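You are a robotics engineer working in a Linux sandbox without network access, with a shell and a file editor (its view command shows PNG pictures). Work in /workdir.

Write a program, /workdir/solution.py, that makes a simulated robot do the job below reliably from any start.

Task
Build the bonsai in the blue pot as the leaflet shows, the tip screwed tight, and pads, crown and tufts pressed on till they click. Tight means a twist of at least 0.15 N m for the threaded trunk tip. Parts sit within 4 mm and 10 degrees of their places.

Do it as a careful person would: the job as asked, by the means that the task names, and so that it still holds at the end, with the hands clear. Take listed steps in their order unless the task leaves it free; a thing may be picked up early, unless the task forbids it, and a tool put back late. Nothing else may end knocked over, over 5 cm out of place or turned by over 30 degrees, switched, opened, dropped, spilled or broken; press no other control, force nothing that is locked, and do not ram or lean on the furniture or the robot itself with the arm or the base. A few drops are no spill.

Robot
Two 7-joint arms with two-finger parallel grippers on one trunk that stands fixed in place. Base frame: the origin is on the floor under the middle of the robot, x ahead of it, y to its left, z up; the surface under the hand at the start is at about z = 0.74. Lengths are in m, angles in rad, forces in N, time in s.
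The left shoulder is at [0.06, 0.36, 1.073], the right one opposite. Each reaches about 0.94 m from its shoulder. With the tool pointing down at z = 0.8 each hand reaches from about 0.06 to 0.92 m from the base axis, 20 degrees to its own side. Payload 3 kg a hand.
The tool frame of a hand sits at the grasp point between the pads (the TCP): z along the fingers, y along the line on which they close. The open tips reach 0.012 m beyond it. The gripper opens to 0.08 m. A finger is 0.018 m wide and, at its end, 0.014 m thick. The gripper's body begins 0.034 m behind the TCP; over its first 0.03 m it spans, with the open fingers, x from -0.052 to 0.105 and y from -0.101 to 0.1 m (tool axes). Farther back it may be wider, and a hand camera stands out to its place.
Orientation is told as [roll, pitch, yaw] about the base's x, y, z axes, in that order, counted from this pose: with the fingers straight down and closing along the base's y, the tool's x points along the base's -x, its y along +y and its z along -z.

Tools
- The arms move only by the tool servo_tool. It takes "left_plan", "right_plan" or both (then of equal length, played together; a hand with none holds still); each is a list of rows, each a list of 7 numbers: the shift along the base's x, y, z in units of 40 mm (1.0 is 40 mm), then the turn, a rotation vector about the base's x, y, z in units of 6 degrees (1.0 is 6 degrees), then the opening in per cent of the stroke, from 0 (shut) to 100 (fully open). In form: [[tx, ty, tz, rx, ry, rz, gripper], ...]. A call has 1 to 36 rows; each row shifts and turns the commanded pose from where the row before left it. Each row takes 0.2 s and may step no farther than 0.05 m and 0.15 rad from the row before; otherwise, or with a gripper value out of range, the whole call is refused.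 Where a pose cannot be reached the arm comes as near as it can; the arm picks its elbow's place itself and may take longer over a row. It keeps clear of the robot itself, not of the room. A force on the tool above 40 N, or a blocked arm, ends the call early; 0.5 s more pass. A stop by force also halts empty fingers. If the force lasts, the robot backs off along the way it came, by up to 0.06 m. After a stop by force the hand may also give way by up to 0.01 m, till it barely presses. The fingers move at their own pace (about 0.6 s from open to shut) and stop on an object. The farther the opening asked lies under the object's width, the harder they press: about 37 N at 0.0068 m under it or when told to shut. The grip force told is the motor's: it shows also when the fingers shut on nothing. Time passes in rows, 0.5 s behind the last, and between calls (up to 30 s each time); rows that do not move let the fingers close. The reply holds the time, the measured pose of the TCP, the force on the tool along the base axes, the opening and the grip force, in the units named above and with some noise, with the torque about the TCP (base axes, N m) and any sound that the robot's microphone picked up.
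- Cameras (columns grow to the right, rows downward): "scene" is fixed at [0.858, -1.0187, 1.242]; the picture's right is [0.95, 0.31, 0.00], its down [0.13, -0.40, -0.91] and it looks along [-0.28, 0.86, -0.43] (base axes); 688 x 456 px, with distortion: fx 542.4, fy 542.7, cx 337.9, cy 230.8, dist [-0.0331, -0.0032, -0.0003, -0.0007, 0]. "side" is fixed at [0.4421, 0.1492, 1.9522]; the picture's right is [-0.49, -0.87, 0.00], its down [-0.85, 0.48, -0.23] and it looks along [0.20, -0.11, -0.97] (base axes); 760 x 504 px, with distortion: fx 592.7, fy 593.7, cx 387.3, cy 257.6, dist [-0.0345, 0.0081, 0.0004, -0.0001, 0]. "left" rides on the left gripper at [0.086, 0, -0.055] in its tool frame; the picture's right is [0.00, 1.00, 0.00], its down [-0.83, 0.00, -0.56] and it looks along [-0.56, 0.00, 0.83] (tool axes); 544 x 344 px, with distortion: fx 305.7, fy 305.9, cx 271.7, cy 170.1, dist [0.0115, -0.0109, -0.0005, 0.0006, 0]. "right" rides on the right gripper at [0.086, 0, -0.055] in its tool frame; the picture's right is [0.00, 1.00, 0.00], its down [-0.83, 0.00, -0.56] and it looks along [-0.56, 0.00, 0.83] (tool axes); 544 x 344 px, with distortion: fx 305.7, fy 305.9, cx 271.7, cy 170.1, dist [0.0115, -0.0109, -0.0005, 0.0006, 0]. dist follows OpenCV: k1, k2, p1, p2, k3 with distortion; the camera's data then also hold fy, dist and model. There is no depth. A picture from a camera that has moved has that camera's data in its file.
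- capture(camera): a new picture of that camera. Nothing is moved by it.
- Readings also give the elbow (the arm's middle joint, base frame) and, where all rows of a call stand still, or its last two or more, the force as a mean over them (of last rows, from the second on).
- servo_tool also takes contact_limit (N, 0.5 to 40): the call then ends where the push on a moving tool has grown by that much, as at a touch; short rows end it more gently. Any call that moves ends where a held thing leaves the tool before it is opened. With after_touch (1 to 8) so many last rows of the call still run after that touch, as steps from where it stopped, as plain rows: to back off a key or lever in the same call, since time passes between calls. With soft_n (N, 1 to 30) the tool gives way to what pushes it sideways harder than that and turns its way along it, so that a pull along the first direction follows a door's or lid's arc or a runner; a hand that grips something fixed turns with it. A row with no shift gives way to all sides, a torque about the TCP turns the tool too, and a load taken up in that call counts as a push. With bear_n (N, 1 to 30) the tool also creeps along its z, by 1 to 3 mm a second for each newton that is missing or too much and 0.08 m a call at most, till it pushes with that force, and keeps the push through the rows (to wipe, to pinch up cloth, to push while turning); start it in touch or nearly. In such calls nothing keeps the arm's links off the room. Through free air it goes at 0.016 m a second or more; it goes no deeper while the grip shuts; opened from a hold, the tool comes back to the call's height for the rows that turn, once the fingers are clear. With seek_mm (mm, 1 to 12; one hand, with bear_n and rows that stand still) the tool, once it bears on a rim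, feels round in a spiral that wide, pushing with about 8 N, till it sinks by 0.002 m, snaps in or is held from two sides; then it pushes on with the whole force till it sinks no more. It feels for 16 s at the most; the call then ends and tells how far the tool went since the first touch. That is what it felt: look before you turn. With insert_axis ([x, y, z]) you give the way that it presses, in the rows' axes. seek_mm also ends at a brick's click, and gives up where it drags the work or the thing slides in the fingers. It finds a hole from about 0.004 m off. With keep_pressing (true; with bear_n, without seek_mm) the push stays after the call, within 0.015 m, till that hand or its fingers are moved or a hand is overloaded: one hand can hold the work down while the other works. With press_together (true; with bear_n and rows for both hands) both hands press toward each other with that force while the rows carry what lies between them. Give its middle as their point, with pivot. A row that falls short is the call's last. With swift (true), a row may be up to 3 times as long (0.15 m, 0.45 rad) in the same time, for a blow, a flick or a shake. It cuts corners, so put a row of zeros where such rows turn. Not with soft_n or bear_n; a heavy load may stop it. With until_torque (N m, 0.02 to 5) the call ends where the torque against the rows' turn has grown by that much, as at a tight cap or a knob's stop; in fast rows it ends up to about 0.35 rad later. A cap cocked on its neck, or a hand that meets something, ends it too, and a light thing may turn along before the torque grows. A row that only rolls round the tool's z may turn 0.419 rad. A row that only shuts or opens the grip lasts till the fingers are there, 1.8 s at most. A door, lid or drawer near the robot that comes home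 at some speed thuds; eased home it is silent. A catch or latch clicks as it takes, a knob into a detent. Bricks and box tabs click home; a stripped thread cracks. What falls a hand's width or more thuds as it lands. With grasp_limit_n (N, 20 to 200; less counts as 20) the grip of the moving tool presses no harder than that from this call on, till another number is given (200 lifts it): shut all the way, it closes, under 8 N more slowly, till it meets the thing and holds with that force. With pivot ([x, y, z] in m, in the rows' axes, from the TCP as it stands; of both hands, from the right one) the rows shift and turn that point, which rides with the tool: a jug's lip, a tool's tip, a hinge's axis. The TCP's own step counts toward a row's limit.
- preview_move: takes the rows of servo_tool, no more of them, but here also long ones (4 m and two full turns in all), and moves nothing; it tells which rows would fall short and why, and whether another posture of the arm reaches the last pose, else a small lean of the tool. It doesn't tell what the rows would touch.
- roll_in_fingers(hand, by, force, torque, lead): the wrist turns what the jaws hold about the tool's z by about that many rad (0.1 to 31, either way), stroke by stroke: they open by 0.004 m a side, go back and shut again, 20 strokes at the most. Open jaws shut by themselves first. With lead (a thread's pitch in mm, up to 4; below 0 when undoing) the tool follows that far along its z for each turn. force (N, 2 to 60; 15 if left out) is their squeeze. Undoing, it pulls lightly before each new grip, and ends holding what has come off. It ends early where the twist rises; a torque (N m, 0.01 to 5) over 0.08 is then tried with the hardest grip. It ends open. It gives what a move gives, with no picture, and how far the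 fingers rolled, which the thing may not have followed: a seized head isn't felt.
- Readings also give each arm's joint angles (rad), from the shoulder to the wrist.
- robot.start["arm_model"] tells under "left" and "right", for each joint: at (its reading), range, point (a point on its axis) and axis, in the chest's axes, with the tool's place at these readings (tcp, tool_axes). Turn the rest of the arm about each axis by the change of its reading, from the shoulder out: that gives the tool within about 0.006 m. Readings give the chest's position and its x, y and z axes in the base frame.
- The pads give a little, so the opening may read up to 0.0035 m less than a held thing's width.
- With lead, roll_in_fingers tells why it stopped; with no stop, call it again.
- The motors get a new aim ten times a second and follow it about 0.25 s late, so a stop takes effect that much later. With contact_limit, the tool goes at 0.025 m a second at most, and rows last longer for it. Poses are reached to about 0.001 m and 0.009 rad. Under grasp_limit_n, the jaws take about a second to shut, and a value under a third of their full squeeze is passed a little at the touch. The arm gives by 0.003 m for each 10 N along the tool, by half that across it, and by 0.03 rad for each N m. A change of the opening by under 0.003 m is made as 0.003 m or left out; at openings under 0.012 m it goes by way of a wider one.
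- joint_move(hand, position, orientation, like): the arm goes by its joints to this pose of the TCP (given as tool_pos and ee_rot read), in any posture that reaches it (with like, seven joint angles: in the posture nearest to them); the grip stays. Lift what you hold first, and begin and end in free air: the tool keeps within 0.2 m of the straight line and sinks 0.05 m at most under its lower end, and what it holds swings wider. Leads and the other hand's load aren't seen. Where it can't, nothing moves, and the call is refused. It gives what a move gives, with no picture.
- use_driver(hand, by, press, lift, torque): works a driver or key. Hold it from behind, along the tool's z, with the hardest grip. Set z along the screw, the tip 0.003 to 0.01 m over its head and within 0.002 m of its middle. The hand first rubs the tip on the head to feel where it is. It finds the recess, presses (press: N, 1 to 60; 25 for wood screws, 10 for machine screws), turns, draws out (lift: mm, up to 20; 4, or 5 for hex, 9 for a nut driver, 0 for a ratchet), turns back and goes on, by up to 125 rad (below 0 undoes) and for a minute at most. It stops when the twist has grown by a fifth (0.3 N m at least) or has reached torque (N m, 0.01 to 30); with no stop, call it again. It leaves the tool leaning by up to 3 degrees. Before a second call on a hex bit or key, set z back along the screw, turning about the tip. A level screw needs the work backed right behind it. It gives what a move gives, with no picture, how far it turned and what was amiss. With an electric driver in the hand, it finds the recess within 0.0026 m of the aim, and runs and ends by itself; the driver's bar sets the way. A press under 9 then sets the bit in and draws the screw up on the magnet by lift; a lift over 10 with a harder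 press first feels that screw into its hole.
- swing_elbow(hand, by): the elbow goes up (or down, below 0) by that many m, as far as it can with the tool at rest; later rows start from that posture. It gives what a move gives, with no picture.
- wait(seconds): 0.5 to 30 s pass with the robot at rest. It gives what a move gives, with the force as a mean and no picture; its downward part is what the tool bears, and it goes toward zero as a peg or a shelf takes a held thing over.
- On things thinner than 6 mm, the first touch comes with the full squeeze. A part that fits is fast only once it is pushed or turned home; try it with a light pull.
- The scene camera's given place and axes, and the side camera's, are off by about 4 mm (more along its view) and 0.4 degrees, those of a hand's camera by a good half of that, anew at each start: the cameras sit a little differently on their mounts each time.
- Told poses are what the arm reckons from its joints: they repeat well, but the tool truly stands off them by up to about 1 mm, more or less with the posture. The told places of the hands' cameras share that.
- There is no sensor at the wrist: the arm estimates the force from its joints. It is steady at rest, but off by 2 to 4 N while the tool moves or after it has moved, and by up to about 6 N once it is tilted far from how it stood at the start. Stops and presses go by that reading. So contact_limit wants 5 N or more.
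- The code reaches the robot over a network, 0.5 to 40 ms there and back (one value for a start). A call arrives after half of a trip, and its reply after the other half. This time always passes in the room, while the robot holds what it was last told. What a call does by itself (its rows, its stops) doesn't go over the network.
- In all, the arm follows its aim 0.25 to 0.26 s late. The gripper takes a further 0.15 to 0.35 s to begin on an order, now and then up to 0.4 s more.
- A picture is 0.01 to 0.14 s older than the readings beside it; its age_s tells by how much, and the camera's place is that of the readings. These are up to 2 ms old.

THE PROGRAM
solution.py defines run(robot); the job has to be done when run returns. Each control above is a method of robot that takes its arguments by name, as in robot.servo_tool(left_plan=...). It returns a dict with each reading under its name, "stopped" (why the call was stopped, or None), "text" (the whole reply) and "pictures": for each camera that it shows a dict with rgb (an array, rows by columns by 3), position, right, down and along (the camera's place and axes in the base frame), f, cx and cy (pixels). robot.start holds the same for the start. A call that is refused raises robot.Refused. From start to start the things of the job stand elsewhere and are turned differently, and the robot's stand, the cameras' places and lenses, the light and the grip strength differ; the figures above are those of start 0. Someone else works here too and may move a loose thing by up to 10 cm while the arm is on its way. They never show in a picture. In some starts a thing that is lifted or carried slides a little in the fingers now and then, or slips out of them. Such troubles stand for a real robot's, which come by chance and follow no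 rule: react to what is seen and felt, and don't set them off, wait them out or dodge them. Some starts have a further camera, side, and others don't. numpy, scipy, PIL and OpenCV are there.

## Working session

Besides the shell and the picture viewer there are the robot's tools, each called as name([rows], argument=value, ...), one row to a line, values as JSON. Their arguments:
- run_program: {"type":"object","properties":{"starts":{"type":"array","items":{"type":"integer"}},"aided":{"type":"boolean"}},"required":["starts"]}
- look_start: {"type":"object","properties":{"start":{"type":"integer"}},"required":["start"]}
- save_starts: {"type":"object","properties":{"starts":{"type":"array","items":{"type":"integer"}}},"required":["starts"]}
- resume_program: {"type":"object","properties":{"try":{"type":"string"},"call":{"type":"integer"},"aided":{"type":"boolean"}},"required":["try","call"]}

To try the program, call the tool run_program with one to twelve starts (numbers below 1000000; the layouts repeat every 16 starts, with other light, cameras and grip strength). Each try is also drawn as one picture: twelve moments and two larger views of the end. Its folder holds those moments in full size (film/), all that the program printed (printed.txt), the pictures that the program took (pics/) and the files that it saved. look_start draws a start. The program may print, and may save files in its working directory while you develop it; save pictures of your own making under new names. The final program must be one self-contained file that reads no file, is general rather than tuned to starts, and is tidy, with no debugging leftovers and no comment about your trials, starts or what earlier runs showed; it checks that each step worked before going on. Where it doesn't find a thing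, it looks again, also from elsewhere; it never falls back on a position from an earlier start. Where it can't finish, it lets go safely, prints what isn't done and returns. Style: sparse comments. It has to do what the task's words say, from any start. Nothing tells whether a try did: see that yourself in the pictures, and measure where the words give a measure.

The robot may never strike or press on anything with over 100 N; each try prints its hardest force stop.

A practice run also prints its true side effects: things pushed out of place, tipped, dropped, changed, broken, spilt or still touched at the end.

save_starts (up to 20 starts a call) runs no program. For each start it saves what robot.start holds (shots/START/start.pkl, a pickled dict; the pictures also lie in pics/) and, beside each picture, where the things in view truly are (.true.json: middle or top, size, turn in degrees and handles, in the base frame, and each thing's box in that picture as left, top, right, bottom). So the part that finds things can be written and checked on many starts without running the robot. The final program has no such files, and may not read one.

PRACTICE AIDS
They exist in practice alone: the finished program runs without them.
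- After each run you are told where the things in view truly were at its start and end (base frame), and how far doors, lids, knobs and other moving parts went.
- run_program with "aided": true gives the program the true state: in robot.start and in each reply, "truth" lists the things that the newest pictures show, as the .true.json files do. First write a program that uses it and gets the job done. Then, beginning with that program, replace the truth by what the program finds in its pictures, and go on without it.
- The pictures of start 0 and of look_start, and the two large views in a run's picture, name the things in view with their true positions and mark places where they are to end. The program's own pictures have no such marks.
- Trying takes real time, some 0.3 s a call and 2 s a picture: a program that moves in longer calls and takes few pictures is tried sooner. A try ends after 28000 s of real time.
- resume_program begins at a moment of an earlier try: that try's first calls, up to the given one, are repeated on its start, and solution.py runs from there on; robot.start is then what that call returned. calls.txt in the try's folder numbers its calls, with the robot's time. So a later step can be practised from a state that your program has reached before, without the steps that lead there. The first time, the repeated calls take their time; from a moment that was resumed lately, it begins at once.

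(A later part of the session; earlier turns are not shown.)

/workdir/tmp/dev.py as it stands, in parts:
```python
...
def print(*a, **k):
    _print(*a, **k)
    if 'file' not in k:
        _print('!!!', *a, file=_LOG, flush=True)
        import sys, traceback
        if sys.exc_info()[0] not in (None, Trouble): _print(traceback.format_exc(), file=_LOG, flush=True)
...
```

run_program(starts=[186,187,188,189,190,191,192,193,194,195,196,197])

```text
start 186: the program ran to its end; ended at 1171 s after 609 calls; force stops 0; side effects: none; picture: runs/070_start186/film.png
truly, at the start (base frame, m): glazed pot middle [0.645, 0.02, 0.839], turned -90.0 degrees; large rock middle [0.523, -0.022, 0.76], turned -73.0 degrees; medium rock middle [0.485, 0.095, 0.755], turned 72.0 degrees; small rock middle [0.544, -0.223, 0.753], turned 80.0 degrees; thickest trunk section middle [0.493, 0.341, 0.764], turned 19.0 degrees; thick trunk section middle [0.51, 0.468, 0.759], turned -16.0 degrees; medium trunk section middle [0.479, 0.22, 0.768], turned -95.0 degrees; thin trunk section middle [0.654, 0.457, 0.768], turned -83.0 degrees; thinnest trunk section middle [0.772, 0.273, 0.759], turned -54.0 degrees; blossom tuft middle [0.427, -0.058, 0.75], turned 73.0 degrees; blossom tuft middle [0.537, 0.113, 0.75], turned -115.0 degrees; foliage pad middle [0.506, -0.133, 0.75], turned 13.0 degrees; foliage pad middle [0.496, -0.337, 0.75], turned 7.0 degrees; foliage pad middle [0.859, -0.205, 0.75], turned -45.0 degrees; foliage pad middle [0.462, -0.225, 0.75], turned -177.0 degrees; foliage pad middle [0.415, 0.025, 0.75], turned 62.0 degrees
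truly, at the end (base frame, m): glazed pot middle [0.625, -0.015, 0.839], turned -90.0 degrees; large rock middle [0.591, -0.084, 0.797], turned 153.0 degrees; medium rock middle [0.653, -0.088, 0.792], turned -37.0 degrees; small rock middle [0.59, 0.058, 0.79], turned 2.0 degrees; thickest trunk section middle [0.644, 0.038, 0.817], turned -91.0 degrees; thick trunk section middle [0.647, -0.051, 0.843], turned -90.0 degrees; medium trunk section middle [0.671, -0.004, 0.869], turned -88.0 degrees; thin trunk section middle [0.642, 0.015, 0.895], turned -90.0 degrees; thinnest trunk section middle [0.639, -0.028, 0.921], turned -90.0 degrees; blossom tuft middle [0.585, 0.021, 0.796], turned 133.0 degrees; blossom tuft middle [0.585, -0.039, 0.796], turned -177.0 degrees; foliage pad middle [0.673, 0.08, 0.836], turned -110.0 degrees; foliage pad middle [0.633, -0.059, 0.94], turned 97.0 degrees; foliage pad middle [0.709, 0.026, 0.888], turned 65.0 degrees; foliage pad middle [0.716, -0.031, 0.888], turned -57.0 degrees; foliage pad middle [0.619, -0.111, 0.862], turned 152.0 degrees
The bonsai is built.

start 187: the program ran to its end; ended at 1516 s after 773 calls; force stops 0; side effects: none; picture: runs/070_start187/film.png
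truly, at the start (base frame, m): glazed pot middle [0.764, 0.073, 0.839], turned 11.0 degrees; large rock middle [0.549, 0.048, 0.76], turned -61.0 degrees; medium rock middle [0.725, -0.174, 0.755], turned -105.0 degrees; small rock middle [0.724, -0.113, 0.753], turned 88.0 degrees; thickest trunk section middle [0.563, 0.339, 0.768], turned -177.0 degrees; thick trunk section middle [0.576, 0.519, 0.759], turned 72.0 degrees; medium trunk section middle [0.724, 0.237, 0.765], turned 157.0 degrees; thin trunk section middle [0.784, 0.564, 0.759], turned -171.0 degrees; thinnest trunk section middle [0.818, 0.446, 0.759], turned 30.0 degrees; blossom tuft middle [0.566, 0.127, 0.75], turned -85.0 degrees; blossom tuft middle [0.76, -0.064, 0.75], turned -147.0 degrees; foliage pad middle [0.567, -0.064, 0.75], turned 15.0 degrees; foliage pad middle [0.685, -0.291, 0.75], turned -153.0 degrees; foliage pad middle [0.534, -0.386, 0.75], turned -22.0 degrees; foliage pad middle [0.844, -0.282, 0.75], turned -21.0 degrees; foliage pad middle [0.498, -0.143, 0.75], turned -98.0 degrees
truly, at the end (base frame, m): glazed pot middle [0.715, 0.079, 0.839], turned 12.0 degrees; large rock middle [0.785, 0.059, 0.797], turned 83.0 degrees; medium rock middle [0.782, 0.121, 0.792], turned -128.0 degrees; small rock middle [0.652, 0.029, 0.79], turned 83.0 degrees; thickest trunk section middle [0.66, 0.087, 0.817], turned 12.0 degrees; thick trunk section middle [0.745, 0.109, 0.843], turned 13.0 degrees; medium trunk section middle [0.696, 0.122, 0.869], turned 11.0 degrees; thin trunk section middle [0.682, 0.09, 0.895], turned 12.0 degrees; thinnest trunk section middle [0.724, 0.095, 0.921], turned 12.0 degrees; blossom tuft middle [0.688, 0.032, 0.796], turned -14.0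 degrees; blossom tuft middle [0.747, 0.044, 0.796], turned 95.0 degrees; foliage pad middle [0.612, 0.106, 0.836], turned 7.0 degrees; foliage pad middle [0.716, 0.171, 0.888], turned -71.0 degrees; foliage pad middle [0.757, 0.096, 0.94], turned -52.0 degrees; foliage pad middle [0.661, 0.155, 0.888], turned 18.0 degrees; foliage pad middle [0.81, 0.095, 0.862], turned 95.0 degrees
large rock: the large rock slipped out
tip: the tip is not where it was
The bonsai is built.

start 188: the program ran to its end; ended at 1354 s after 738 calls; force stops 0; side effects: none; picture: runs/070_start188/film.png
truly, at the start (base frame, m): glazed pot middle [0.751, -0.043, 0.839], turned 23.0 degrees; large rock middle [0.556, 0.017, 0.76], turned -102.0 degrees; medium rock middle [0.529, -0.211, 0.755], turned 98.0 degrees; small rock middle [0.708, -0.397, 0.753], turned 111.0 degrees; thickest trunk section middle [0.496, 0.38, 0.762], turned -167.0 degrees; thick trunk section middle [0.724, 0.445, 0.755], turned 25.0 degrees; medium trunk section middle [0.555, 0.098, 0.756], turned 91.0 degrees; thin trunk section middle [0.692, 0.153, 0.768], turned 81.0 degrees; thinnest trunk section middle [0.748, 0.186, 0.768], turned 78.0 degrees; blossom tuft middle [0.566, -0.294, 0.75], turned 30.0 degrees; blossom tuft middle [0.445, 0.259, 0.75], turned -149.0 degrees; foliage pad middle [0.538, -0.086, 0.75], turned -74.0 degrees; foliage pad middle [0.786, -0.25, 0.75], turned -108.0 degrees; foliage pad middle [0.487, -0.509, 0.75], turned -25.0 degrees; foliage pad middle [0.577, -0.481, 0.75], turned -24.0 degrees; foliage pad middle [0.552, -0.405, 0.75], turned -176.0 degrees
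truly, at the end (base frame, m): glazed pot middle [0.706, -0.045, 0.839], turned 43.0 degrees; large rock middle [0.778, -0.024, 0.797], turned -100.0 degrees; medium rock middle [0.741, 0.026, 0.792], turned -8.0 degrees; small rock middle [0.678, -0.12, 0.79], turned -79.0 degrees; thickest trunk section middle [0.654, -0.067, 0.817], turned 42.0 degrees; thick trunk section middle [0.718, -0.005, 0.843], turned 42.0 degrees; medium trunk section middle [0.667, -0.017, 0.869], turned 43.0 degrees; thin trunk section middle [0.672, -0.052, 0.895], turned 43.0 degrees; thinnest trunk section middle [0.706, -0.026, 0.921], turned 42.0 degrees; blossom tuft middle [0.751, -0.058, 0.796], turned -130.0 degrees; blossom tuft middle [0.707, -0.098, 0.796], turned -76.0 degrees; foliage pad middle [0.63, -0.128, 0.836], turned -14.0 degrees; foliage pad middle [0.781, 0.015, 0.862], turned -98.0 degrees; foliage pad middle [0.733, -0.01, 0.94], turned 132.0 degrees; foliage pad middle [0.654, -0.082, 0.914], turned -175.0 degrees; foliage pad middle [0.658, 0.034, 0.888], turned 151.0 degrees
tuft: the tuft is not where it was
pad on the blue section: the pad slipped out
pad on the orange section: the pad slipped out
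The bonsai is built.

start 189: the program ran to its end; ended at 1119 s after 595 calls; force stops 0; side effects: none; picture: runs/070_start189/film.png
truly, at the start (base frame, m): glazed pot middle [0.729, 0.074, 0.839], turned 178.0 degrees; large rock middle [0.59, -0.093, 0.76], turned -54.0 degrees; medium rock middle [0.746, -0.037, 0.755], turned -94.0 degrees; small rock middle [0.684, -0.061, 0.753], turned -123.0 degrees; thickest trunk section middle [0.552, 0.295, 0.768], turned -178.0 degrees; thick trunk section middle [0.536, 0.475, 0.755], turned -169.0 degrees; medium trunk section middle [0.514, 0.19, 0.767], turned -99.0 degrees; thin trunk section middle [0.8, 0.219, 0.759], turned -4.0 degrees; thinnest trunk section middle [0.776, 0.344, 0.759], turned -174.0 degrees; blossom tuft middle [0.481, -0.117, 0.75], turned -61.0 degrees; blossom tuft middle [0.701, -0.121, 0.75], turned -54.0 degrees; foliage pad middle [0.505, -0.304, 0.75], turned 52.0 degrees; foliage pad middle [0.556, -0.223, 0.75], turned 2.0 degrees; foliage pad middle [0.809, -0.44, 0.75], turned -71.0 degrees; foliage pad middle [0.545, 0.037, 0.75], turned 68.0 degrees; foliage pad middle [0.835, -0.31, 0.75], turned 19.0 degrees
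truly, at the end (base frame, m): glazed pot middle [0.658, 0.034, 0.839], turned -162.0 degrees; large rock middle [0.585, 0.048, 0.797], turned -12.0 degrees; medium rock middle [0.596, -0.016, 0.792], turned 161.0 degrees; small rock middle [0.715, 0.09, 0.79], turned 176.0 degrees; thickest trunk section middle [0.715, 0.032, 0.817], turned -162.0 degrees; thick trunk section middle [0.631, 0.002, 0.843], turned -162.0 degrees; medium trunk section middle [0.682, -0.007, 0.869], turned -160.0 degrees; thin trunk section middle [0.692, 0.027, 0.895], turned -162.0 degrees; thinnest trunk section middle [0.651, 0.017, 0.921], turned -162.0 degrees; blossom tuft middle [0.68, 0.083, 0.796], turned -41.0 degrees; blossom tuft middle [0.623, 0.065, 0.796], turned -144.0 degrees; foliage pad middle [0.599, -0.037, 0.862], turned 52.0 degrees; foliage pad middle [0.762, 0.078, 0.836], turned 52.0 degrees; foliage pad middle [0.619, 0.013, 0.94], turned 109.0 degrees; foliage pad middle [0.765, 0.018, 0.836], turned 111.0 degrees; foliage pad middle [0.67, -0.057, 0.888], turned -81.0 degrees
The bonsai is built.

start 190: the program ran to its end; ended at 1360 s after 743 calls; force stops 0; side effects: none; picture: runs/070_start190/film.png
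truly, at the start (base frame, m): glazed pot middle [0.645, 0.02, 0.839], turned -90.0 degrees; large rock middle [0.488, 0.051, 0.76], turned -85.0 degrees; medium rock middle [0.417, 0.03, 0.755], turned 56.0 degrees; small rock middle [0.781, 0.029, 0.753], turned 40.0 degrees; thickest trunk section middle [0.526, 0.352, 0.768], turned 177.0 degrees; thick trunk section middle [0.549, 0.535, 0.759], turned 44.0 degrees; medium trunk section middle [0.505, 0.26, 0.768], turned -96.0 degrees; thin trunk section middle [0.782, 0.143, 0.759], turned -149.0 degrees; thinnest trunk section middle [0.74, 0.338, 0.758], turned 5.0 degrees; blossom tuft middle [0.509, -0.069, 0.75], turned 39.0 degrees; blossom tuft middle [0.414, 0.101, 0.75], turned 12.0 degrees; foliage pad middle [0.469, -0.411, 0.75], turned -44.0 degrees; foliage pad middle [0.869, -0.094, 0.75], turned -2.0 degrees; foliage pad middle [0.761, -0.469, 0.75], turned 49.0 degrees; foliage pad middle [0.538, -0.23, 0.75], turned -112.0 degrees; foliage pad middle [0.64, -0.131, 0.75], turned 91.0 degrees
truly, at the end (base frame, m): glazed pot middle [0.613, 0.016, 0.839], turned -93.0 degrees; large rock middle [0.575, -0.05, 0.797], turned 135.0 degrees; medium rock middle [0.637, -0.059, 0.792], turned 4.0 degrees; small rock middle [0.582, 0.089, 0.79], turned -111.0 degrees; thickest trunk section middle [0.635, 0.068, 0.817], turned -93.0 degrees; thick trunk section middle [0.634, -0.021, 0.843], turned -93.0 degrees; medium trunk section middle [0.66, 0.023, 0.869], turned -93.0 degrees; thin trunk section middle [0.632, 0.045, 0.895], turned -92.0 degrees; thinnest trunk section middle [0.627, 0.003, 0.921], turned -93.0 degrees; blossom tuft middle [0.572, -0.006, 0.796], turned 76.0 degrees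; blossom tuft middle [0.575, 0.054, 0.796], turned 158.0 degrees; foliage pad middle [0.624, 0.08, 0.914], turned 175.0 degrees; foliage pad middle [0.66, -0.064, 0.862], turned 118.0 degrees; foliage pad middle [0.619, -0.028, 0.94], turned -162.0 degrees; foliage pad middle [0.603, -0.08, 0.862], turned -4.0 degrees; foliage pad middle [0.666, 0.109, 0.836], turned -141.0 degrees
white section: the white section slipped out
pad on the blue section: the pot is not where it was
pad on the orange section: the pad slipped out
The bonsai is built.

start 191: the program ran to its end; ended at 1160 s after 645 calls; force stops 0; side effects: none; picture: runs/070_start191/film.png
truly, at the start (base frame, m): glazed pot middle [0.645, 0.02, 0.839], turned -90.0 degrees; large rock middle [0.466, -0.048, 0.76], turned -95.0 degrees; medium rock middle [0.478, -0.109, 0.755], turned 139.0 degrees; small rock middle [0.545, 0.113, 0.753], turned -102.0 degrees; thickest trunk section middle [0.475, 0.285, 0.767], turned -152.0 degrees; thick trunk section middle [0.615, 0.377, 0.764], turned -106.0 degrees; medium trunk section middle [0.451, 0.161, 0.76], turned -83.0 degrees; thin trunk section middle [0.891, 0.11, 0.759], turned -69.0 degrees; thinnest trunk section middle [0.63, 0.2, 0.768], turned -25.0 degrees; blossom tuft middle [0.521, 0.039, 0.75], turned -14.0 degrees; blossom tuft middle [0.551, -0.211, 0.75], turned -55.0 degrees; foliage pad middle [0.778, -0.3, 0.75], turned -176.0 degrees; foliage pad middle [0.638, -0.218, 0.75], turned -175.0 degrees; foliage pad middle [0.596, -0.308, 0.75], turned -149.0 degrees; foliage pad middle [0.778, 0.073, 0.75], turned 83.0 degrees; foliage pad middle [0.553, -0.455, 0.75], turned -149.0 degrees
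truly, at the end (base frame, m): glazed pot middle [0.646, 0.02, 0.839], turned -90.0 degrees; large rock middle [0.612, -0.044, 0.797], turned -17.0 degrees; medium rock middle [0.674, -0.055, 0.792], turned -105.0 degrees; small rock middle [0.609, 0.092, 0.79], turned -150.0 degrees; thickest trunk section middle [0.665, 0.073, 0.817], turned -90.0 degrees; thick trunk section middle [0.667, -0.016, 0.843], turned -90.0 degrees; medium trunk section middle [0.692, 0.03, 0.869], turned -89.0 degrees; thin trunk section middle [0.663, 0.05, 0.895], turned -90.0 degrees; thinnest trunk section middle [0.66, 0.008, 0.921], turned -91.0 degrees; blossom tuft middle [0.605, -0.004, 0.796], turned 56.0 degrees; blossom tuft middle [0.606, 0.056, 0.796], turned 34.0 degrees; foliage pad middle [0.736, 0.002, 0.888], turned -17.0 degrees; foliage pad middle [0.636, 0.132, 0.836], turned -45.0 degrees; foliage pad middle [0.695, -0.058, 0.862], turned -168.0 degrees; foliage pad middle [0.639, -0.076, 0.862], turned 68.0 degrees; foliage pad middle [0.654, 0.084, 0.914], turned -29.0 degrees
The bonsai is built.

start 192: the program ran to its end; ended at 1305 s after 695 calls; force stops 0; side effects: none; picture: runs/070_start192/film.png
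truly, at the start (base frame, m): glazed pot middle [0.72, -0.035, 0.839], turned -78.0 degrees; large rock middle [0.581, 0.051, 0.76], turned -60.0 degrees; medium rock middle [0.597, -0.028, 0.755], turned 109.0 degrees; small rock middle [0.511, -0.069, 0.753], turned -135.0 degrees; thickest trunk section middle [0.868, 0.17, 0.755], turned 86.0 degrees; thick trunk section middle [0.614, 0.353, 0.768], turned -4.0 degrees; medium trunk section middle [0.601, 0.156, 0.768], turned -91.0 degrees; thin trunk section middle [0.489, 0.243, 0.759], turned 76.0 degrees; thinnest trunk section middle [0.703, 0.189, 0.768], turned 4.0 degrees; blossom tuft middle [0.856, -0.023, 0.75], turned 152.0 degrees; blossom tuft middle [0.581, -0.191, 0.75], turned 3.0 degrees; foliage pad middle [0.683, -0.497, 0.75], turned 6.0 degrees; foliage pad middle [0.539, -0.296, 0.75], turned 144.0 degrees; foliage pad middle [0.563, -0.467, 0.75], turned 43.0 degrees; foliage pad middle [0.583, -0.094, 0.75], turned 0.0 degrees; foliage pad middle [0.788, -0.349, 0.75], turned 141.0 degrees
truly, at the end (base frame, m): glazed pot middle [0.654, -0.075, 0.839], turned -80.0 degrees; large rock middle [0.634, -0.146, 0.797], turned -117.0 degrees; medium rock middle [0.695, -0.141, 0.792], turned -2.0 degrees; small rock middle [0.606, -0.01, 0.79], turned 176.0 degrees; thickest trunk section middle [0.664, -0.019, 0.817], turned -80.0 degrees; thick trunk section middle [0.683, -0.105, 0.843], turned -78.0 degrees; medium trunk section middle [0.698, -0.057, 0.869], turned -79.0 degrees; thin trunk section middle [0.666, -0.042, 0.895], turned -80.0 degrees; thinnest trunk section middle [0.67, -0.084, 0.921], turned -80.0 degrees; blossom tuft middle [0.609, -0.046, 0.796], turned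 121.0 degrees; blossom tuft middle [0.619, -0.105, 0.796], turned 62.0 degrees; foliage pad middle [0.67, -0.117, 0.94], turned 127.0 degrees; foliage pad middle [0.668, -0.17, 0.862], turned 164.0 degrees; foliage pad middle [0.65, -0.01, 0.914], turned 173.0 degrees; foliage pad middle [0.719, -0.141, 0.862], turned -29.0 degrees; foliage pad middle [0.746, -0.077, 0.888], turned -49.0 degrees
large rock: the left arm fell short
The bonsai is built.

start 193: the program ran to its end; ended at 1064 s after 551 calls; force stops 0; side effects: none; picture: runs/070_start193/film.png
truly, at the start (base frame, m): glazed pot middle [0.608, -0.198, 0.839], turned -112.0 degrees; large rock middle [0.46, -0.063, 0.76], turned -94.0 degrees; medium rock middle [0.291, -0.326, 0.755], turned 125.0 degrees; small rock middle [0.41, -0.093, 0.753], turned 151.0 degrees; thickest trunk section middle [0.479, 0.131, 0.768], turned 174.0 degrees; thick trunk section middle [0.493, 0.235, 0.768], turned -12.0 degrees; medium trunk section middle [0.353, 0.042, 0.758], turned -100.0 degrees; thin trunk section middle [0.648, 0.205, 0.768], turned 119.0 degrees; thinnest trunk section middle [0.525, 0.342, 0.759], turned 37.0 degrees; blossom tuft middle [0.316, -0.103, 0.75], turned -55.0 degrees; blossom tuft middle [0.369, -0.256, 0.75], turned 116.0 degrees; foliage pad middle [0.442, -0.325, 0.75], turned -92.0 degrees; foliage pad middle [0.366, -0.405, 0.75], turned 144.0 degrees; foliage pad middle [0.629, -0.533, 0.75], turned 93.0 degrees; foliage pad middle [0.377, -0.502, 0.75], turned 146.0 degrees; foliage pad middle [0.309, -0.627, 0.75], turned -169.0 degrees
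truly, at the end (base frame, m): glazed pot middle [0.604, -0.2, 0.839], turned -110.0 degrees; large rock middle [0.551, -0.249, 0.797], turned -100.0 degrees; medium rock middle [0.604, -0.277, 0.792], turned 17.0 degrees; small rock middle [0.595, -0.119, 0.79], turned 95.0 degrees; thickest trunk section middle [0.64, -0.157, 0.817], turned -110.0 degrees; thick trunk section middle [0.613, -0.241, 0.843], turned -110.0 degrees; medium trunk section middle [0.651, -0.206, 0.869], turned -109.0 degrees; thin trunk section middle [0.631, -0.177, 0.895], turned -110.0 degrees; thinnest trunk section middle [0.613, -0.216, 0.921], turned -110.0 degrees; blossom tuft middle [0.579, -0.152, 0.796], turned -135.0 degrees; blossom tuft middle [0.558, -0.208, 0.796], turned -31.0 degrees; foliage pad middle [0.682, -0.127, 0.836], turned -22.0 degrees; foliage pad middle [0.625, -0.29, 0.862], turned 104.0 degrees; foliage pad middle [0.683, -0.247, 0.888], turned -127.0 degrees; foliage pad middle [0.698, -0.192, 0.888], turned 126.0 degrees; foliage pad middle [0.596, -0.243, 0.94], turned -119.0 degrees
The bonsai is built.

start 194: the program ran to its end; ended at 1339 s after 699 calls; force stops 0; side effects: none; picture: runs/070_start194/film.png
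truly, at the start (base frame, m): glazed pot middle [0.698, -0.032, 0.839], turned -92.0 degrees; large rock middle [0.538, -0.022, 0.76], turned -117.0 degrees; medium rock middle [0.685, -0.384, 0.755], turned 52.0 degrees; small rock middle [0.652, -0.177, 0.753], turned -96.0 degrees; thickest trunk section middle [0.565, 0.248, 0.768], turned -178.0 degrees; thick trunk section middle [0.547, 0.37, 0.763], turned 162.0 degrees; medium trunk section middle [0.551, 0.156, 0.768], turned -91.0 degrees; thin trunk section middle [0.69, 0.422, 0.759], turned 166.0 degrees; thinnest trunk section middle [0.809, 0.194, 0.759], turned 125.0 degrees; blossom tuft middle [0.725, -0.25, 0.75], turned 101.0 degrees; blossom tuft middle [0.462, 0.26, 0.75], turned -176.0 degrees; foliage pad middle [0.829, -0.299, 0.75], turned -15.0 degrees; foliage pad middle [0.62, -0.301, 0.75], turned -10.0 degrees; foliage pad middle [0.78, -0.39, 0.75], turned 99.0 degrees; foliage pad middle [0.501, -0.102, 0.75], turned 80.0 degrees; foliage pad middle [0.576, -0.109, 0.75], turned -10.0 degrees
truly, at the end (base frame, m): glazed pot middle [0.728, -0.048, 0.839], turned -70.0 degrees; large rock middle [0.717, -0.122, 0.797], turned 90.0 degrees; medium rock middle [0.78, -0.107, 0.792], turned 9.0 degrees; small rock middle [0.669, 0.008, 0.79], turned -165.0 degrees; thickest trunk section middle [0.728, 0.009, 0.817], turned -70.0 degrees; thick trunk section middle [0.761, -0.073, 0.843], turned -70.0 degrees; medium trunk section middle [0.768, -0.023, 0.869], turned -70.0 degrees; thin trunk section middle [0.734, -0.013, 0.895], turned -70.0 degrees; thinnest trunk section middle [0.746, -0.054, 0.921], turned -70.0 degrees; blossom tuft middle [0.699, -0.084, 0.796],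 turned 92.0 degrees; blossom tuft middle [0.678, -0.028, 0.796], turned 155.0 degrees; foliage pad middle [0.802, -0.103, 0.862], turned -15.0 degrees; foliage pad middle [0.819, -0.035, 0.888], turned -160.0 degrees; foliage pad middle [0.714, 0.015, 0.914], turned -118.0 degrees; foliage pad middle [0.681, 0.054, 0.836], turned -159.0 degrees; foliage pad middle [0.741, 0.059, 0.836], turned -79.0 degrees
large rock: the pot moved while it was looked at
The bonsai is built.

start 195: the program ran to its end; ended at 1312 s after 698 calls; force stops 0; side effects: none; picture: runs/070_start195/film.png
truly, at the start (base frame, m): glazed pot middle [0.695, 0.02, 0.839], turned -90.0 degrees; large rock middle [0.525, 0.0, 0.76], turned -59.0 degrees; medium rock middle [0.873, -0.017, 0.755], turned 90.0 degrees; small rock middle [0.813, -0.119, 0.753], turned -165.0 degrees; thickest trunk section middle [0.591, 0.277, 0.766], turned 19.0 degrees; thick trunk section middle [0.683, 0.53, 0.755], turned -11.0 degrees; medium trunk section middle [0.484, 0.104, 0.756], turned 102.0 degrees; thin trunk section middle [0.789, 0.277, 0.759], turned 161.0 degrees; thinnest trunk section middle [0.701, 0.175, 0.768], turned -14.0 degrees; blossom tuft middle [0.469, -0.082, 0.75], turned 69.0 degrees; blossom tuft middle [0.576, 0.08, 0.75], turned -85.0 degrees; foliage pad middle [0.504, -0.42, 0.75], turned -44.0 degrees; foliage pad middle [0.501, -0.3, 0.75], turned 81.0 degrees; foliage pad middle [0.629, -0.32, 0.75], turned 78.0 degrees; foliage pad middle [0.685, -0.197, 0.75], turned -66.0 degrees; foliage pad middle [0.816, -0.023, 0.75], turned -178.0 degrees
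truly, at the end (base frame, m): glazed pot middle [0.672, 0.006, 0.839], turned -115.0 degrees; large rock middle [0.613, -0.04, 0.797], turned 150.0 degrees; medium rock middle [0.665, -0.073, 0.792], turned 101.0 degrees; small rock middle [0.671, 0.086, 0.79], turned -37.0 degrees; thickest trunk section middle [0.712, 0.046, 0.817], turned -115.0 degrees; thick trunk section middle [0.677, -0.036, 0.843], turned -115.0 degrees; medium trunk section middle [0.719, -0.005, 0.869], turned -115.0 degrees; thin trunk section middle [0.701, 0.026, 0.895], turned -115.0 degrees; thinnest trunk section middle [0.68, -0.011, 0.921], turned -115.0 degrees; blossom tuft middle [0.651, 0.055, 0.796], turned 173.0 degrees; blossom tuft middle [0.626, 0.001, 0.796], turned -30.0 degrees; foliage pad middle [0.661, -0.037, 0.94], turned 6.0 degrees; foliage pad middle [0.746, -0.049, 0.888], turned 171.0 degrees; foliage pad middle [0.685, -0.086, 0.862], turned 14.0 degrees; foliage pad middle [0.756, 0.073, 0.836], turned -139.0 degrees; foliage pad middle [0.626, -0.079, 0.862], turned -93.0 degrees
pad on the blue section: the pot is not where it was
The bonsai is built.

start 196: the program ran to its end; ended at 1490 s after 759 calls; force stops 0; side effects: none; picture: runs/070_start196/film.png
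truly, at the start (base frame, m): glazed pot middle [0.745, 0.07, 0.839], turned -90.0 degrees; large rock middle [0.597, 0.145, 0.76], turned -84.0 degrees; medium rock middle [0.55, 0.09, 0.755], turned 71.0 degrees; small rock middle [0.639, -0.031, 0.753], turned -148.0 degrees; thickest trunk section middle [0.615, 0.348, 0.768], turned -178.0 degrees; thick trunk section middle [0.578, 0.54, 0.755], turned -3.0 degrees; medium trunk section middle [0.649, 0.233, 0.764], turned 179.0 degrees; thin trunk section middle [0.843, 0.405, 0.759], turned 83.0 degrees; thinnest trunk section middle [0.736, 0.533, 0.759], turned -144.0 degrees; blossom tuft middle [0.524, 0.167, 0.75], turned -66.0 degrees; blossom tuft middle [0.6, 0.029, 0.75], turned -100.0 degrees; foliage pad middle [0.539, -0.14, 0.75], turned 178.0 degrees; foliage pad middle [0.555, -0.054, 0.75], turned 125.0 degrees; foliage pad middle [0.667, -0.338, 0.75], turned -67.0 degrees; foliage pad middle [0.914, -0.23, 0.75], turned -69.0 degrees; foliage pad middle [0.835, -0.11, 0.75], turned -94.0 degrees
truly, at the end (base frame, m): glazed pot middle [0.703, 0.072, 0.839], turned -90.0 degrees; large rock middle [0.67, 0.007, 0.797], turned -67.0 degrees; medium rock middle [0.73, 0.0, 0.792], turned -17.0 degrees; small rock middle [0.668, 0.144, 0.79], turned 51.0 degrees; thickest trunk section middle [0.722, 0.125, 0.817], turned -90.0 degrees; thick trunk section middle [0.725, 0.036, 0.843], turned -90.0 degrees; medium trunk section middle [0.75, 0.082, 0.869], turned -90.0 degrees; thin trunk section middle [0.721, 0.102, 0.895], turned -90.0 degrees; thinnest trunk section middle [0.717, 0.06, 0.921], turned -91.0 degrees; blossom tuft middle [0.663, 0.108, 0.796], turned -157.0 degrees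; blossom tuft middle [0.663, 0.048, 0.796], turned -43.0 degrees; foliage pad middle [0.753, -0.006, 0.862], turned 158.0 degrees; foliage pad middle [0.752, 0.168, 0.836], turned -5.0 degrees; foliage pad middle [0.793, 0.053, 0.888], turned 119.0 degrees; foliage pad middle [0.711, 0.136, 0.914], turned -139.0 degrees; foliage pad middle [0.697, -0.024, 0.862], turned -63.0 degrees
The bonsai is built.

start 197: the program ran to its end; ended at 1093 s after 581 calls; force stops 0; side effects: none; picture: runs/070_start197/film.png
truly, at the start (base frame, m): glazed pot middle [0.663, -0.081, 0.839], turned -171.0 degrees; large rock middle [0.485, -0.114, 0.76], turned -110.0 degrees; medium rock middle [0.553, 0.073, 0.755], turned -115.0 degrees; small rock middle [0.411, -0.298, 0.753], turned 115.0 degrees; thickest trunk section middle [0.454, 0.267, 0.768], turned -176.0 degrees; thick trunk section middle [0.476, 0.41, 0.763], turned -160.0 degrees; medium trunk section middle [0.444, 0.174, 0.768], turned -89.0 degrees; thin trunk section middle [0.704, 0.231, 0.759], turned 109.0 degrees; thinnest trunk section middle [0.6, 0.191, 0.768], turned -105.0 degrees; blossom tuft middle [0.347, 0.046, 0.75], turned 97.0 degrees; blossom tuft middle [0.432, -0.054, 0.75], turned -45.0 degrees; foliage pad middle [0.389, -0.145, 0.75], turned -26.0 degrees; foliage pad middle [0.638, -0.376, 0.75], turned 14.0 degrees; foliage pad middle [0.411, -0.411, 0.75], turned 124.0 degrees; foliage pad middle [0.699, -0.25, 0.75], turned -5.0 degrees; foliage pad middle [0.604, -0.296, 0.75], turned 153.0 degrees
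truly, at the end (base frame, m): glazed pot middle [0.662, -0.083, 0.839], turned -170.0 degrees; large rock middle [0.59, -0.059, 0.797], turned 47.0 degrees; medium rock middle [0.594, -0.121, 0.792], turned -75.0 degrees; small rock middle [0.725, -0.035, 0.79], turned 89.0 degrees; thickest trunk section middle [0.717, -0.092, 0.817], turned -170.0 degrees; thick trunk section middle [0.63, -0.11, 0.843], turned -170.0 degrees; medium trunk section middle [0.679, -0.127, 0.869], turned -169.0 degrees; thin trunk section middle [0.694, -0.094, 0.895], turned -169.0 degrees; thinnest trunk section middle [0.652, -0.099, 0.921], turned -170.0 degrees; blossom tuft middle [0.69, -0.037, 0.796], turned 148.0 degrees; blossom tuft middle [0.631, -0.047, 0.796], turned 115.0 degrees; foliage pad middle [0.659, -0.175, 0.888], turned -20.0 degrees; foliage pad middle [0.715, -0.16, 0.888], turned -46.0 degrees; foliage pad middle [0.726, -0.078, 0.914], turned 124.0 degrees; foliage pad middle [0.765, -0.113, 0.836], turned 96.0 degrees; foliage pad middle [0.77, -0.053, 0.836], turned 114.0 degrees
The bonsai is built.
```

```bash
cd /workdir; cmp solution.py tmp/clean15.py && echo same; ls runs/070_start186 runs/070_start186/film; cat tmp/ends.py; cd tmp; python3 ends.py 070
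```

```text
same
runs/070_start186:
calls.txt
film
film.png
pics
printed.txt
solution.py

runs/070_start186/film:
00_0s.png
01_27s.png
02_75s.png
03_117s.png
04_146s.png
05_254s.png
06_335s.png
07_471s.png
08_587s.png
09_797s.png
10_1094s.png
11_1171s.png
# ends.py run: crop of each try's last film moment
import sys,glob,cv2,numpy as np
ims=[]
for d in sorted(sum((glob.glob(f'/workdir/runs/{r}_*') for r in sys.argv[1:]),[])):
    im=cv2.imread(sorted(glob.glob(d+'/film/*.png'))[-1]); h,w=im.shape[:2]
    im=cv2.resize(im[int(h*.08):int(h*.68),int(w*.33):int(w*.73)],(330,330),interpolation=cv2.INTER_CUBIC)
    cv2.putText(im,d.split('_')[-1],(4,16),0,.55,(0,255,255),2); ims.append(im)
while len(ims)%4: ims.append(ims[0]*0)
cv2.imwrite('/workdir/tmp/a.png',np.vstack([np.hstack(ims[i:i+4]) for i in range(0,len(ims),4)]))
```

View /workdir/tmp/a.png

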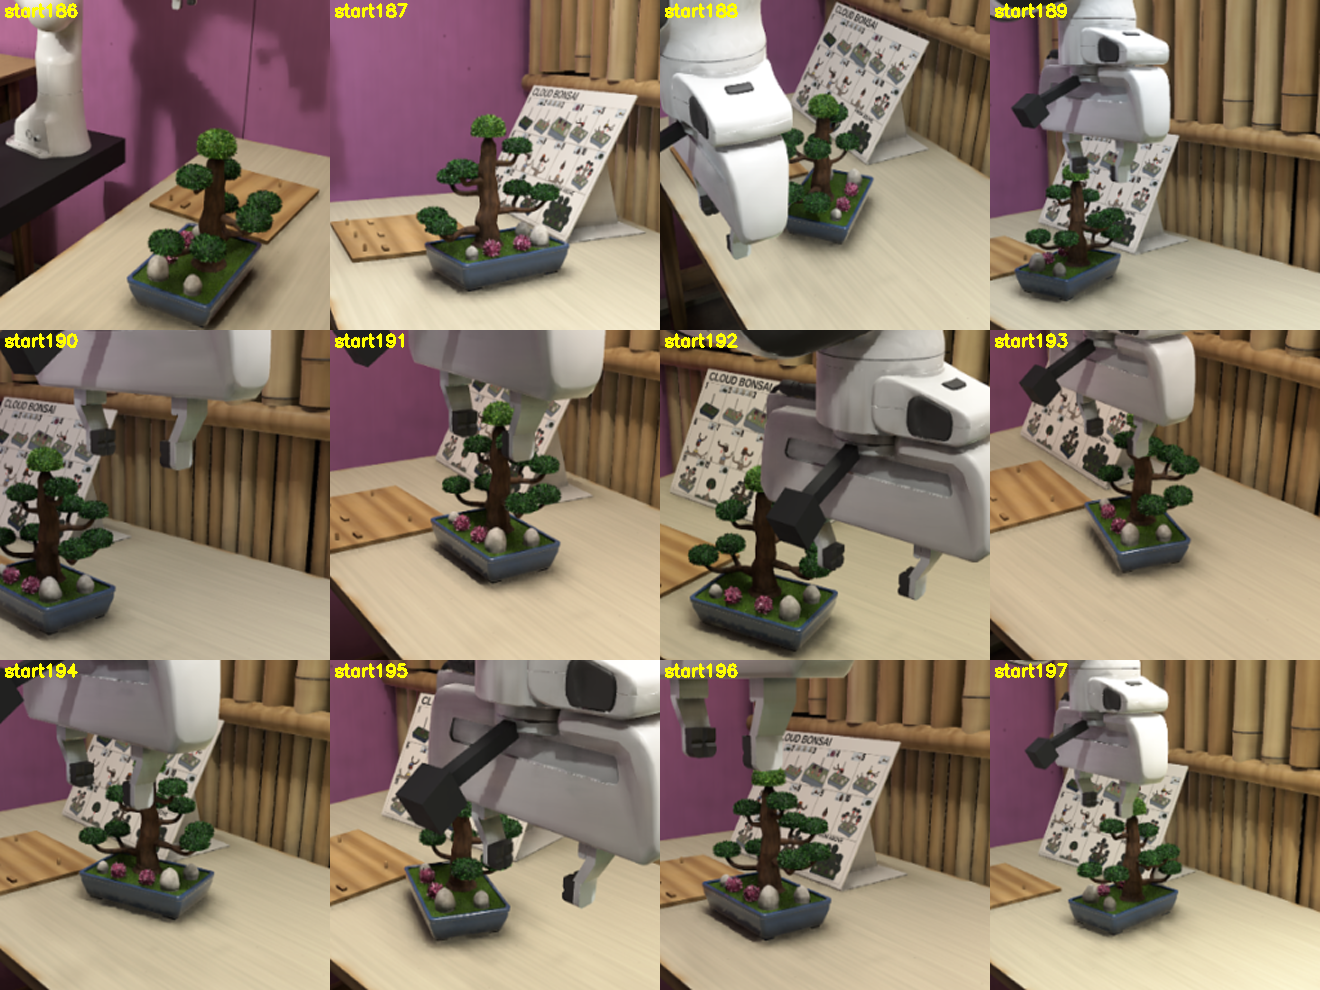

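```bash
cd /workdir; cmp solution.py tmp/clean15.py && echo same; for s in 193 194 195; do ls runs/070_start$s; ls runs/070_start$s/pics | tail -6; ls runs/070_start$s/film; tail -12 runs/070_start$s/printed.txt; done
```

```text
same
calls.txt
film
film.png
pics
printed.txt
solution.py
580_right.json
580_right.png
588_right.json
588_right.png
590_right.json
590_right.png
00_0s.png
01_28s.png
02_58s.png
03_133s.png
04_168s.png
05_224s.png
06_301s.png
07_372s.png
08_472s.png
09_719s.png
10_891s.png
11_1064s.png
The bonsai is built.
calls.txt
film
film.png
pics
printed.txt
solution.py
734_right.json
734_right.png
743_right.json
743_right.png
747_right.json
747_right.png
00_0s.png
01_36s.png
02_83s.png
03_125s.png
04_198s.png
05_289s.png
06_425s.png
07_587s.png
08_804s.png
09_988s.png
10_1153s.png
11_1339s.png
large rock: the pot moved while it was looked at
The bonsai is built.
calls.txt
film
film.png
pics
printed.txt
solution.py
734_right.json
734_right.png
741_right.json
741_right.png
743_right.json
743_right.png
00_0s.png
01_46s.png
02_72s.png
03_126s.png
04_200s.png
05_290s.png
06_376s.png
07_529s.png
08_769s.png
09_1016s.png
10_1126s.png
11_1312s.png
pad on the blue section: the pot is not where it was
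The bonsai is built.
```

```bash
cd /workdir; python3 -c "
from PIL import Image
import glob
ims=[]
for s in (193,194,195):
    ps=sorted(glob.glob(f'runs/070_start{s}/pics/*.png'))[-3:]
    ims.append([Image.open(p).convert('RGB') for p in ps])
W,H=544,344
m=Image.new('RGB',(W*3,H*3))
for r,row in enumerate(ims):
    for c,i in enumerate(row): m.paste(i.resize((W,H)),(c*W,r*H))
m.save('tmp/crowns.png')
"
```

```text
(no output)
```

View /workdir/tmp/crowns.png

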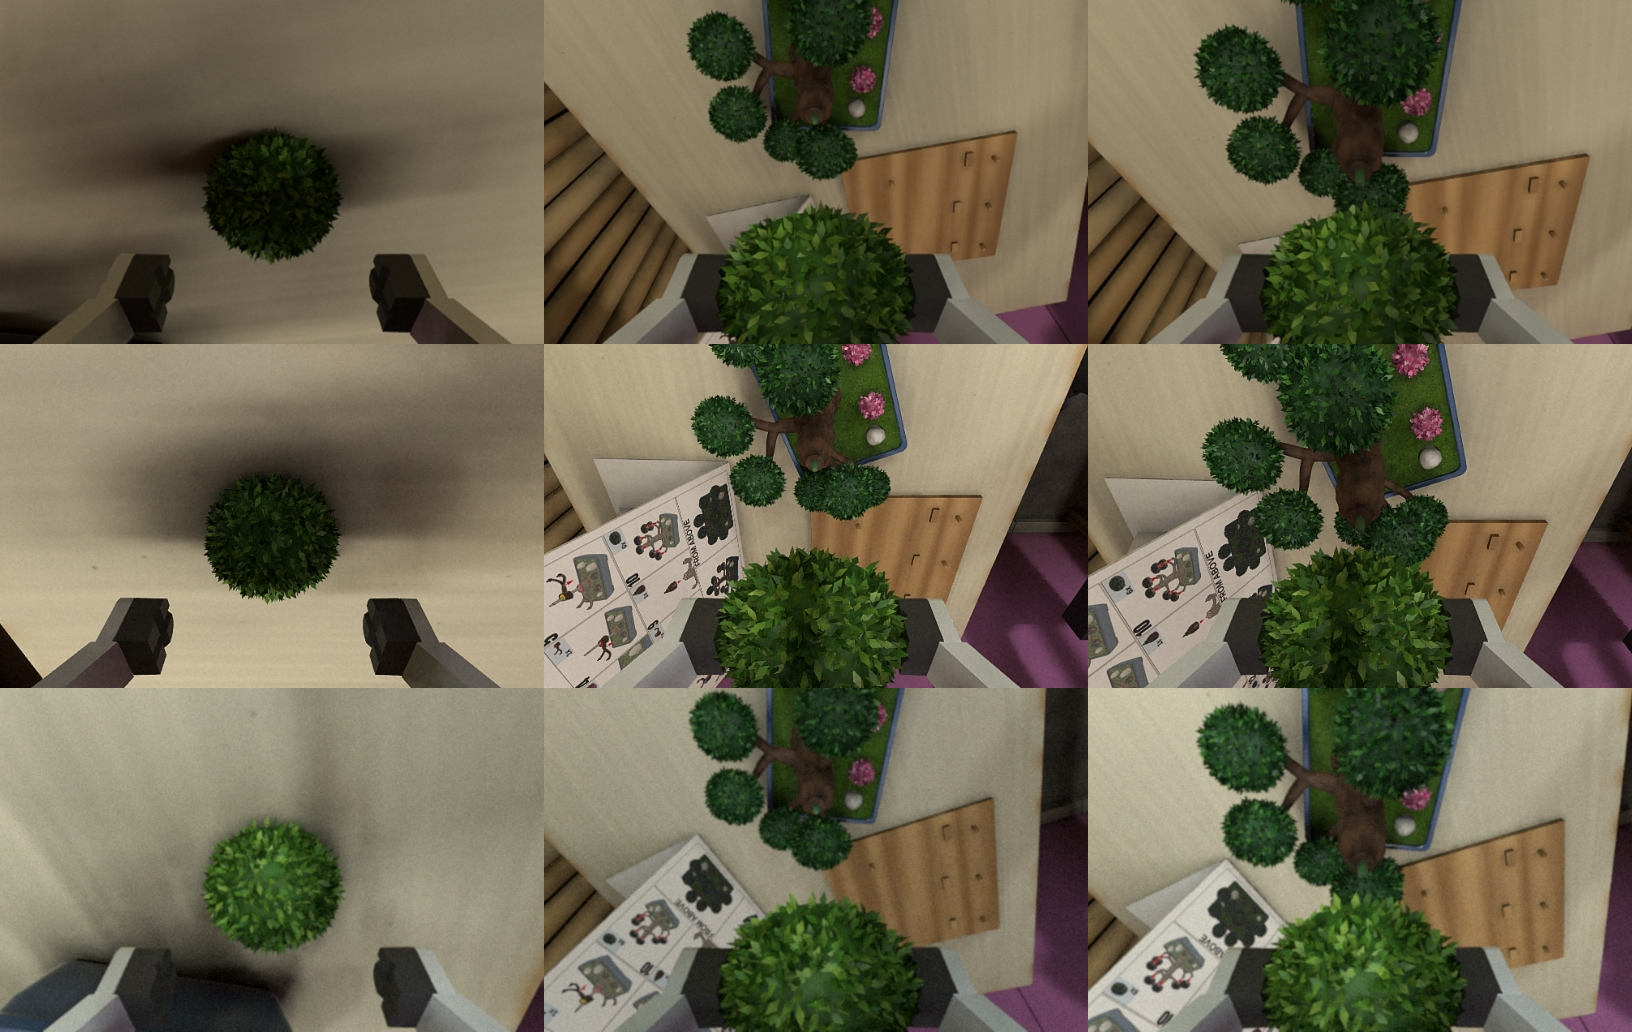

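```bash
cd /workdir; python3 -c "
from PIL import Image
for s in (193,194,195):
    i=Image.open(f'runs/070_start{s}/film.png'); print(i.size)
"; for s in 193 194 195; do echo == $s; tail -14 runs/070_start$s/calls.txt | cut -c1-260; done
```

```text
(1280, 1000)
(1280, 1000)
(1280, 1000)
== 193
538 1041.8 s servo_tool
539 1043.3 s servo_tool
540 1047.6 s servo_tool
541 1047.6 s capture
542 1049.3 s servo_tool
543 1049.3 s capture
544 1050.6 s servo_tool
545 1051.3 s servo_tool
546 1052.0 s servo_tool
547 1054.3 s servo_tool
548 1057.6 s servo_tool
549 1058.7 s servo_tool
550 1060.4 s servo_tool
551 1064.2 s servo_tool
== 194
686 1319.4 s servo_tool
687 1319.4 s capture
688 1321.1 s servo_tool
689 1321.8 s servo_tool
690 1322.6 s servo_tool
691 1322.6 s capture
692 1323.9 s servo_tool
693 1324.7 s servo_tool
694 1325.4 s servo_tool
695 1328.0 s servo_tool
696 1329.9 s servo_tool
697 1331.5 s servo_tool
698 1333.2 s servo_tool
699 1338.6 s servo_tool
== 195
685 1288.2 s servo_tool
686 1289.8 s servo_tool
687 1294.2 s servo_tool
688 1294.2 s capture
689 1295.8 s servo_tool
690 1295.8 s capture
691 1297.1 s servo_tool
692 1299.6 s servo_tool
693 1302.2 s servo_tool
694 1303.4 s servo_tool
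695 1305.1 s servo_tool
696 1310.5 s servo_tool
697 1311.4 s swing_elbow
698 1312.5 s swing_elbow
```

View /workdir/runs/070_start194/film.png

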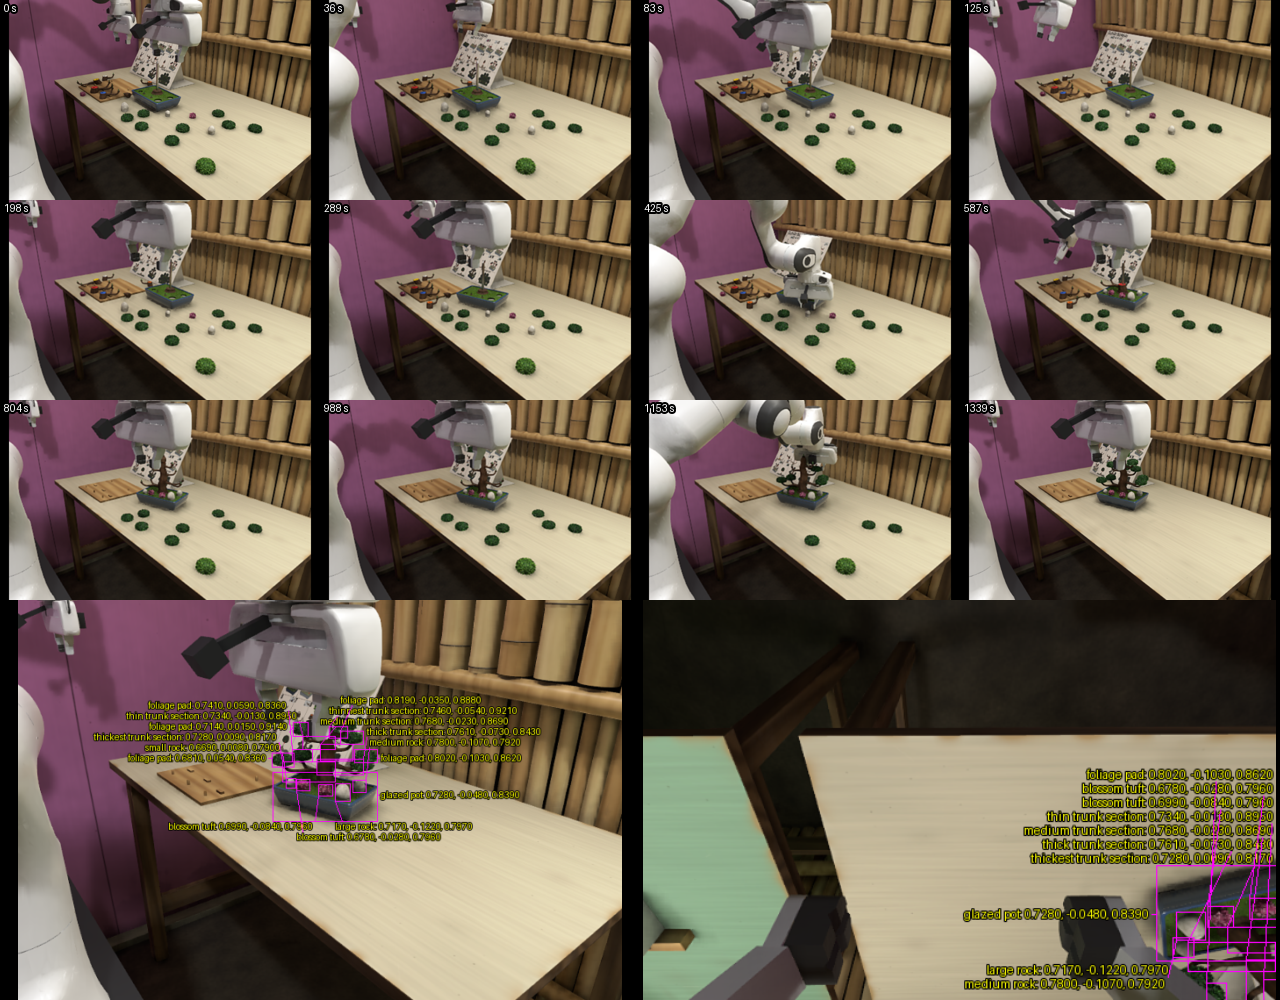

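```bash
cd /workdir; cat > solution.py <<'E'
import numpy as np
def run(robot):
    s = robot.start
    for h in ("left", "right"):
        print(h, s[h + "_tool_pos"], s[h + "_ee_rot"], s[h + "_gripper_width"])
    r = robot.servo_tool(right_plan=[[-0.5, -0.5, 0.3, 0, 0, 0, 100]] * 10)
    print(r["stopped"], r["right_tool_pos"])
    robot.capture(camera="scene")
E
```

```text
(no output)
```

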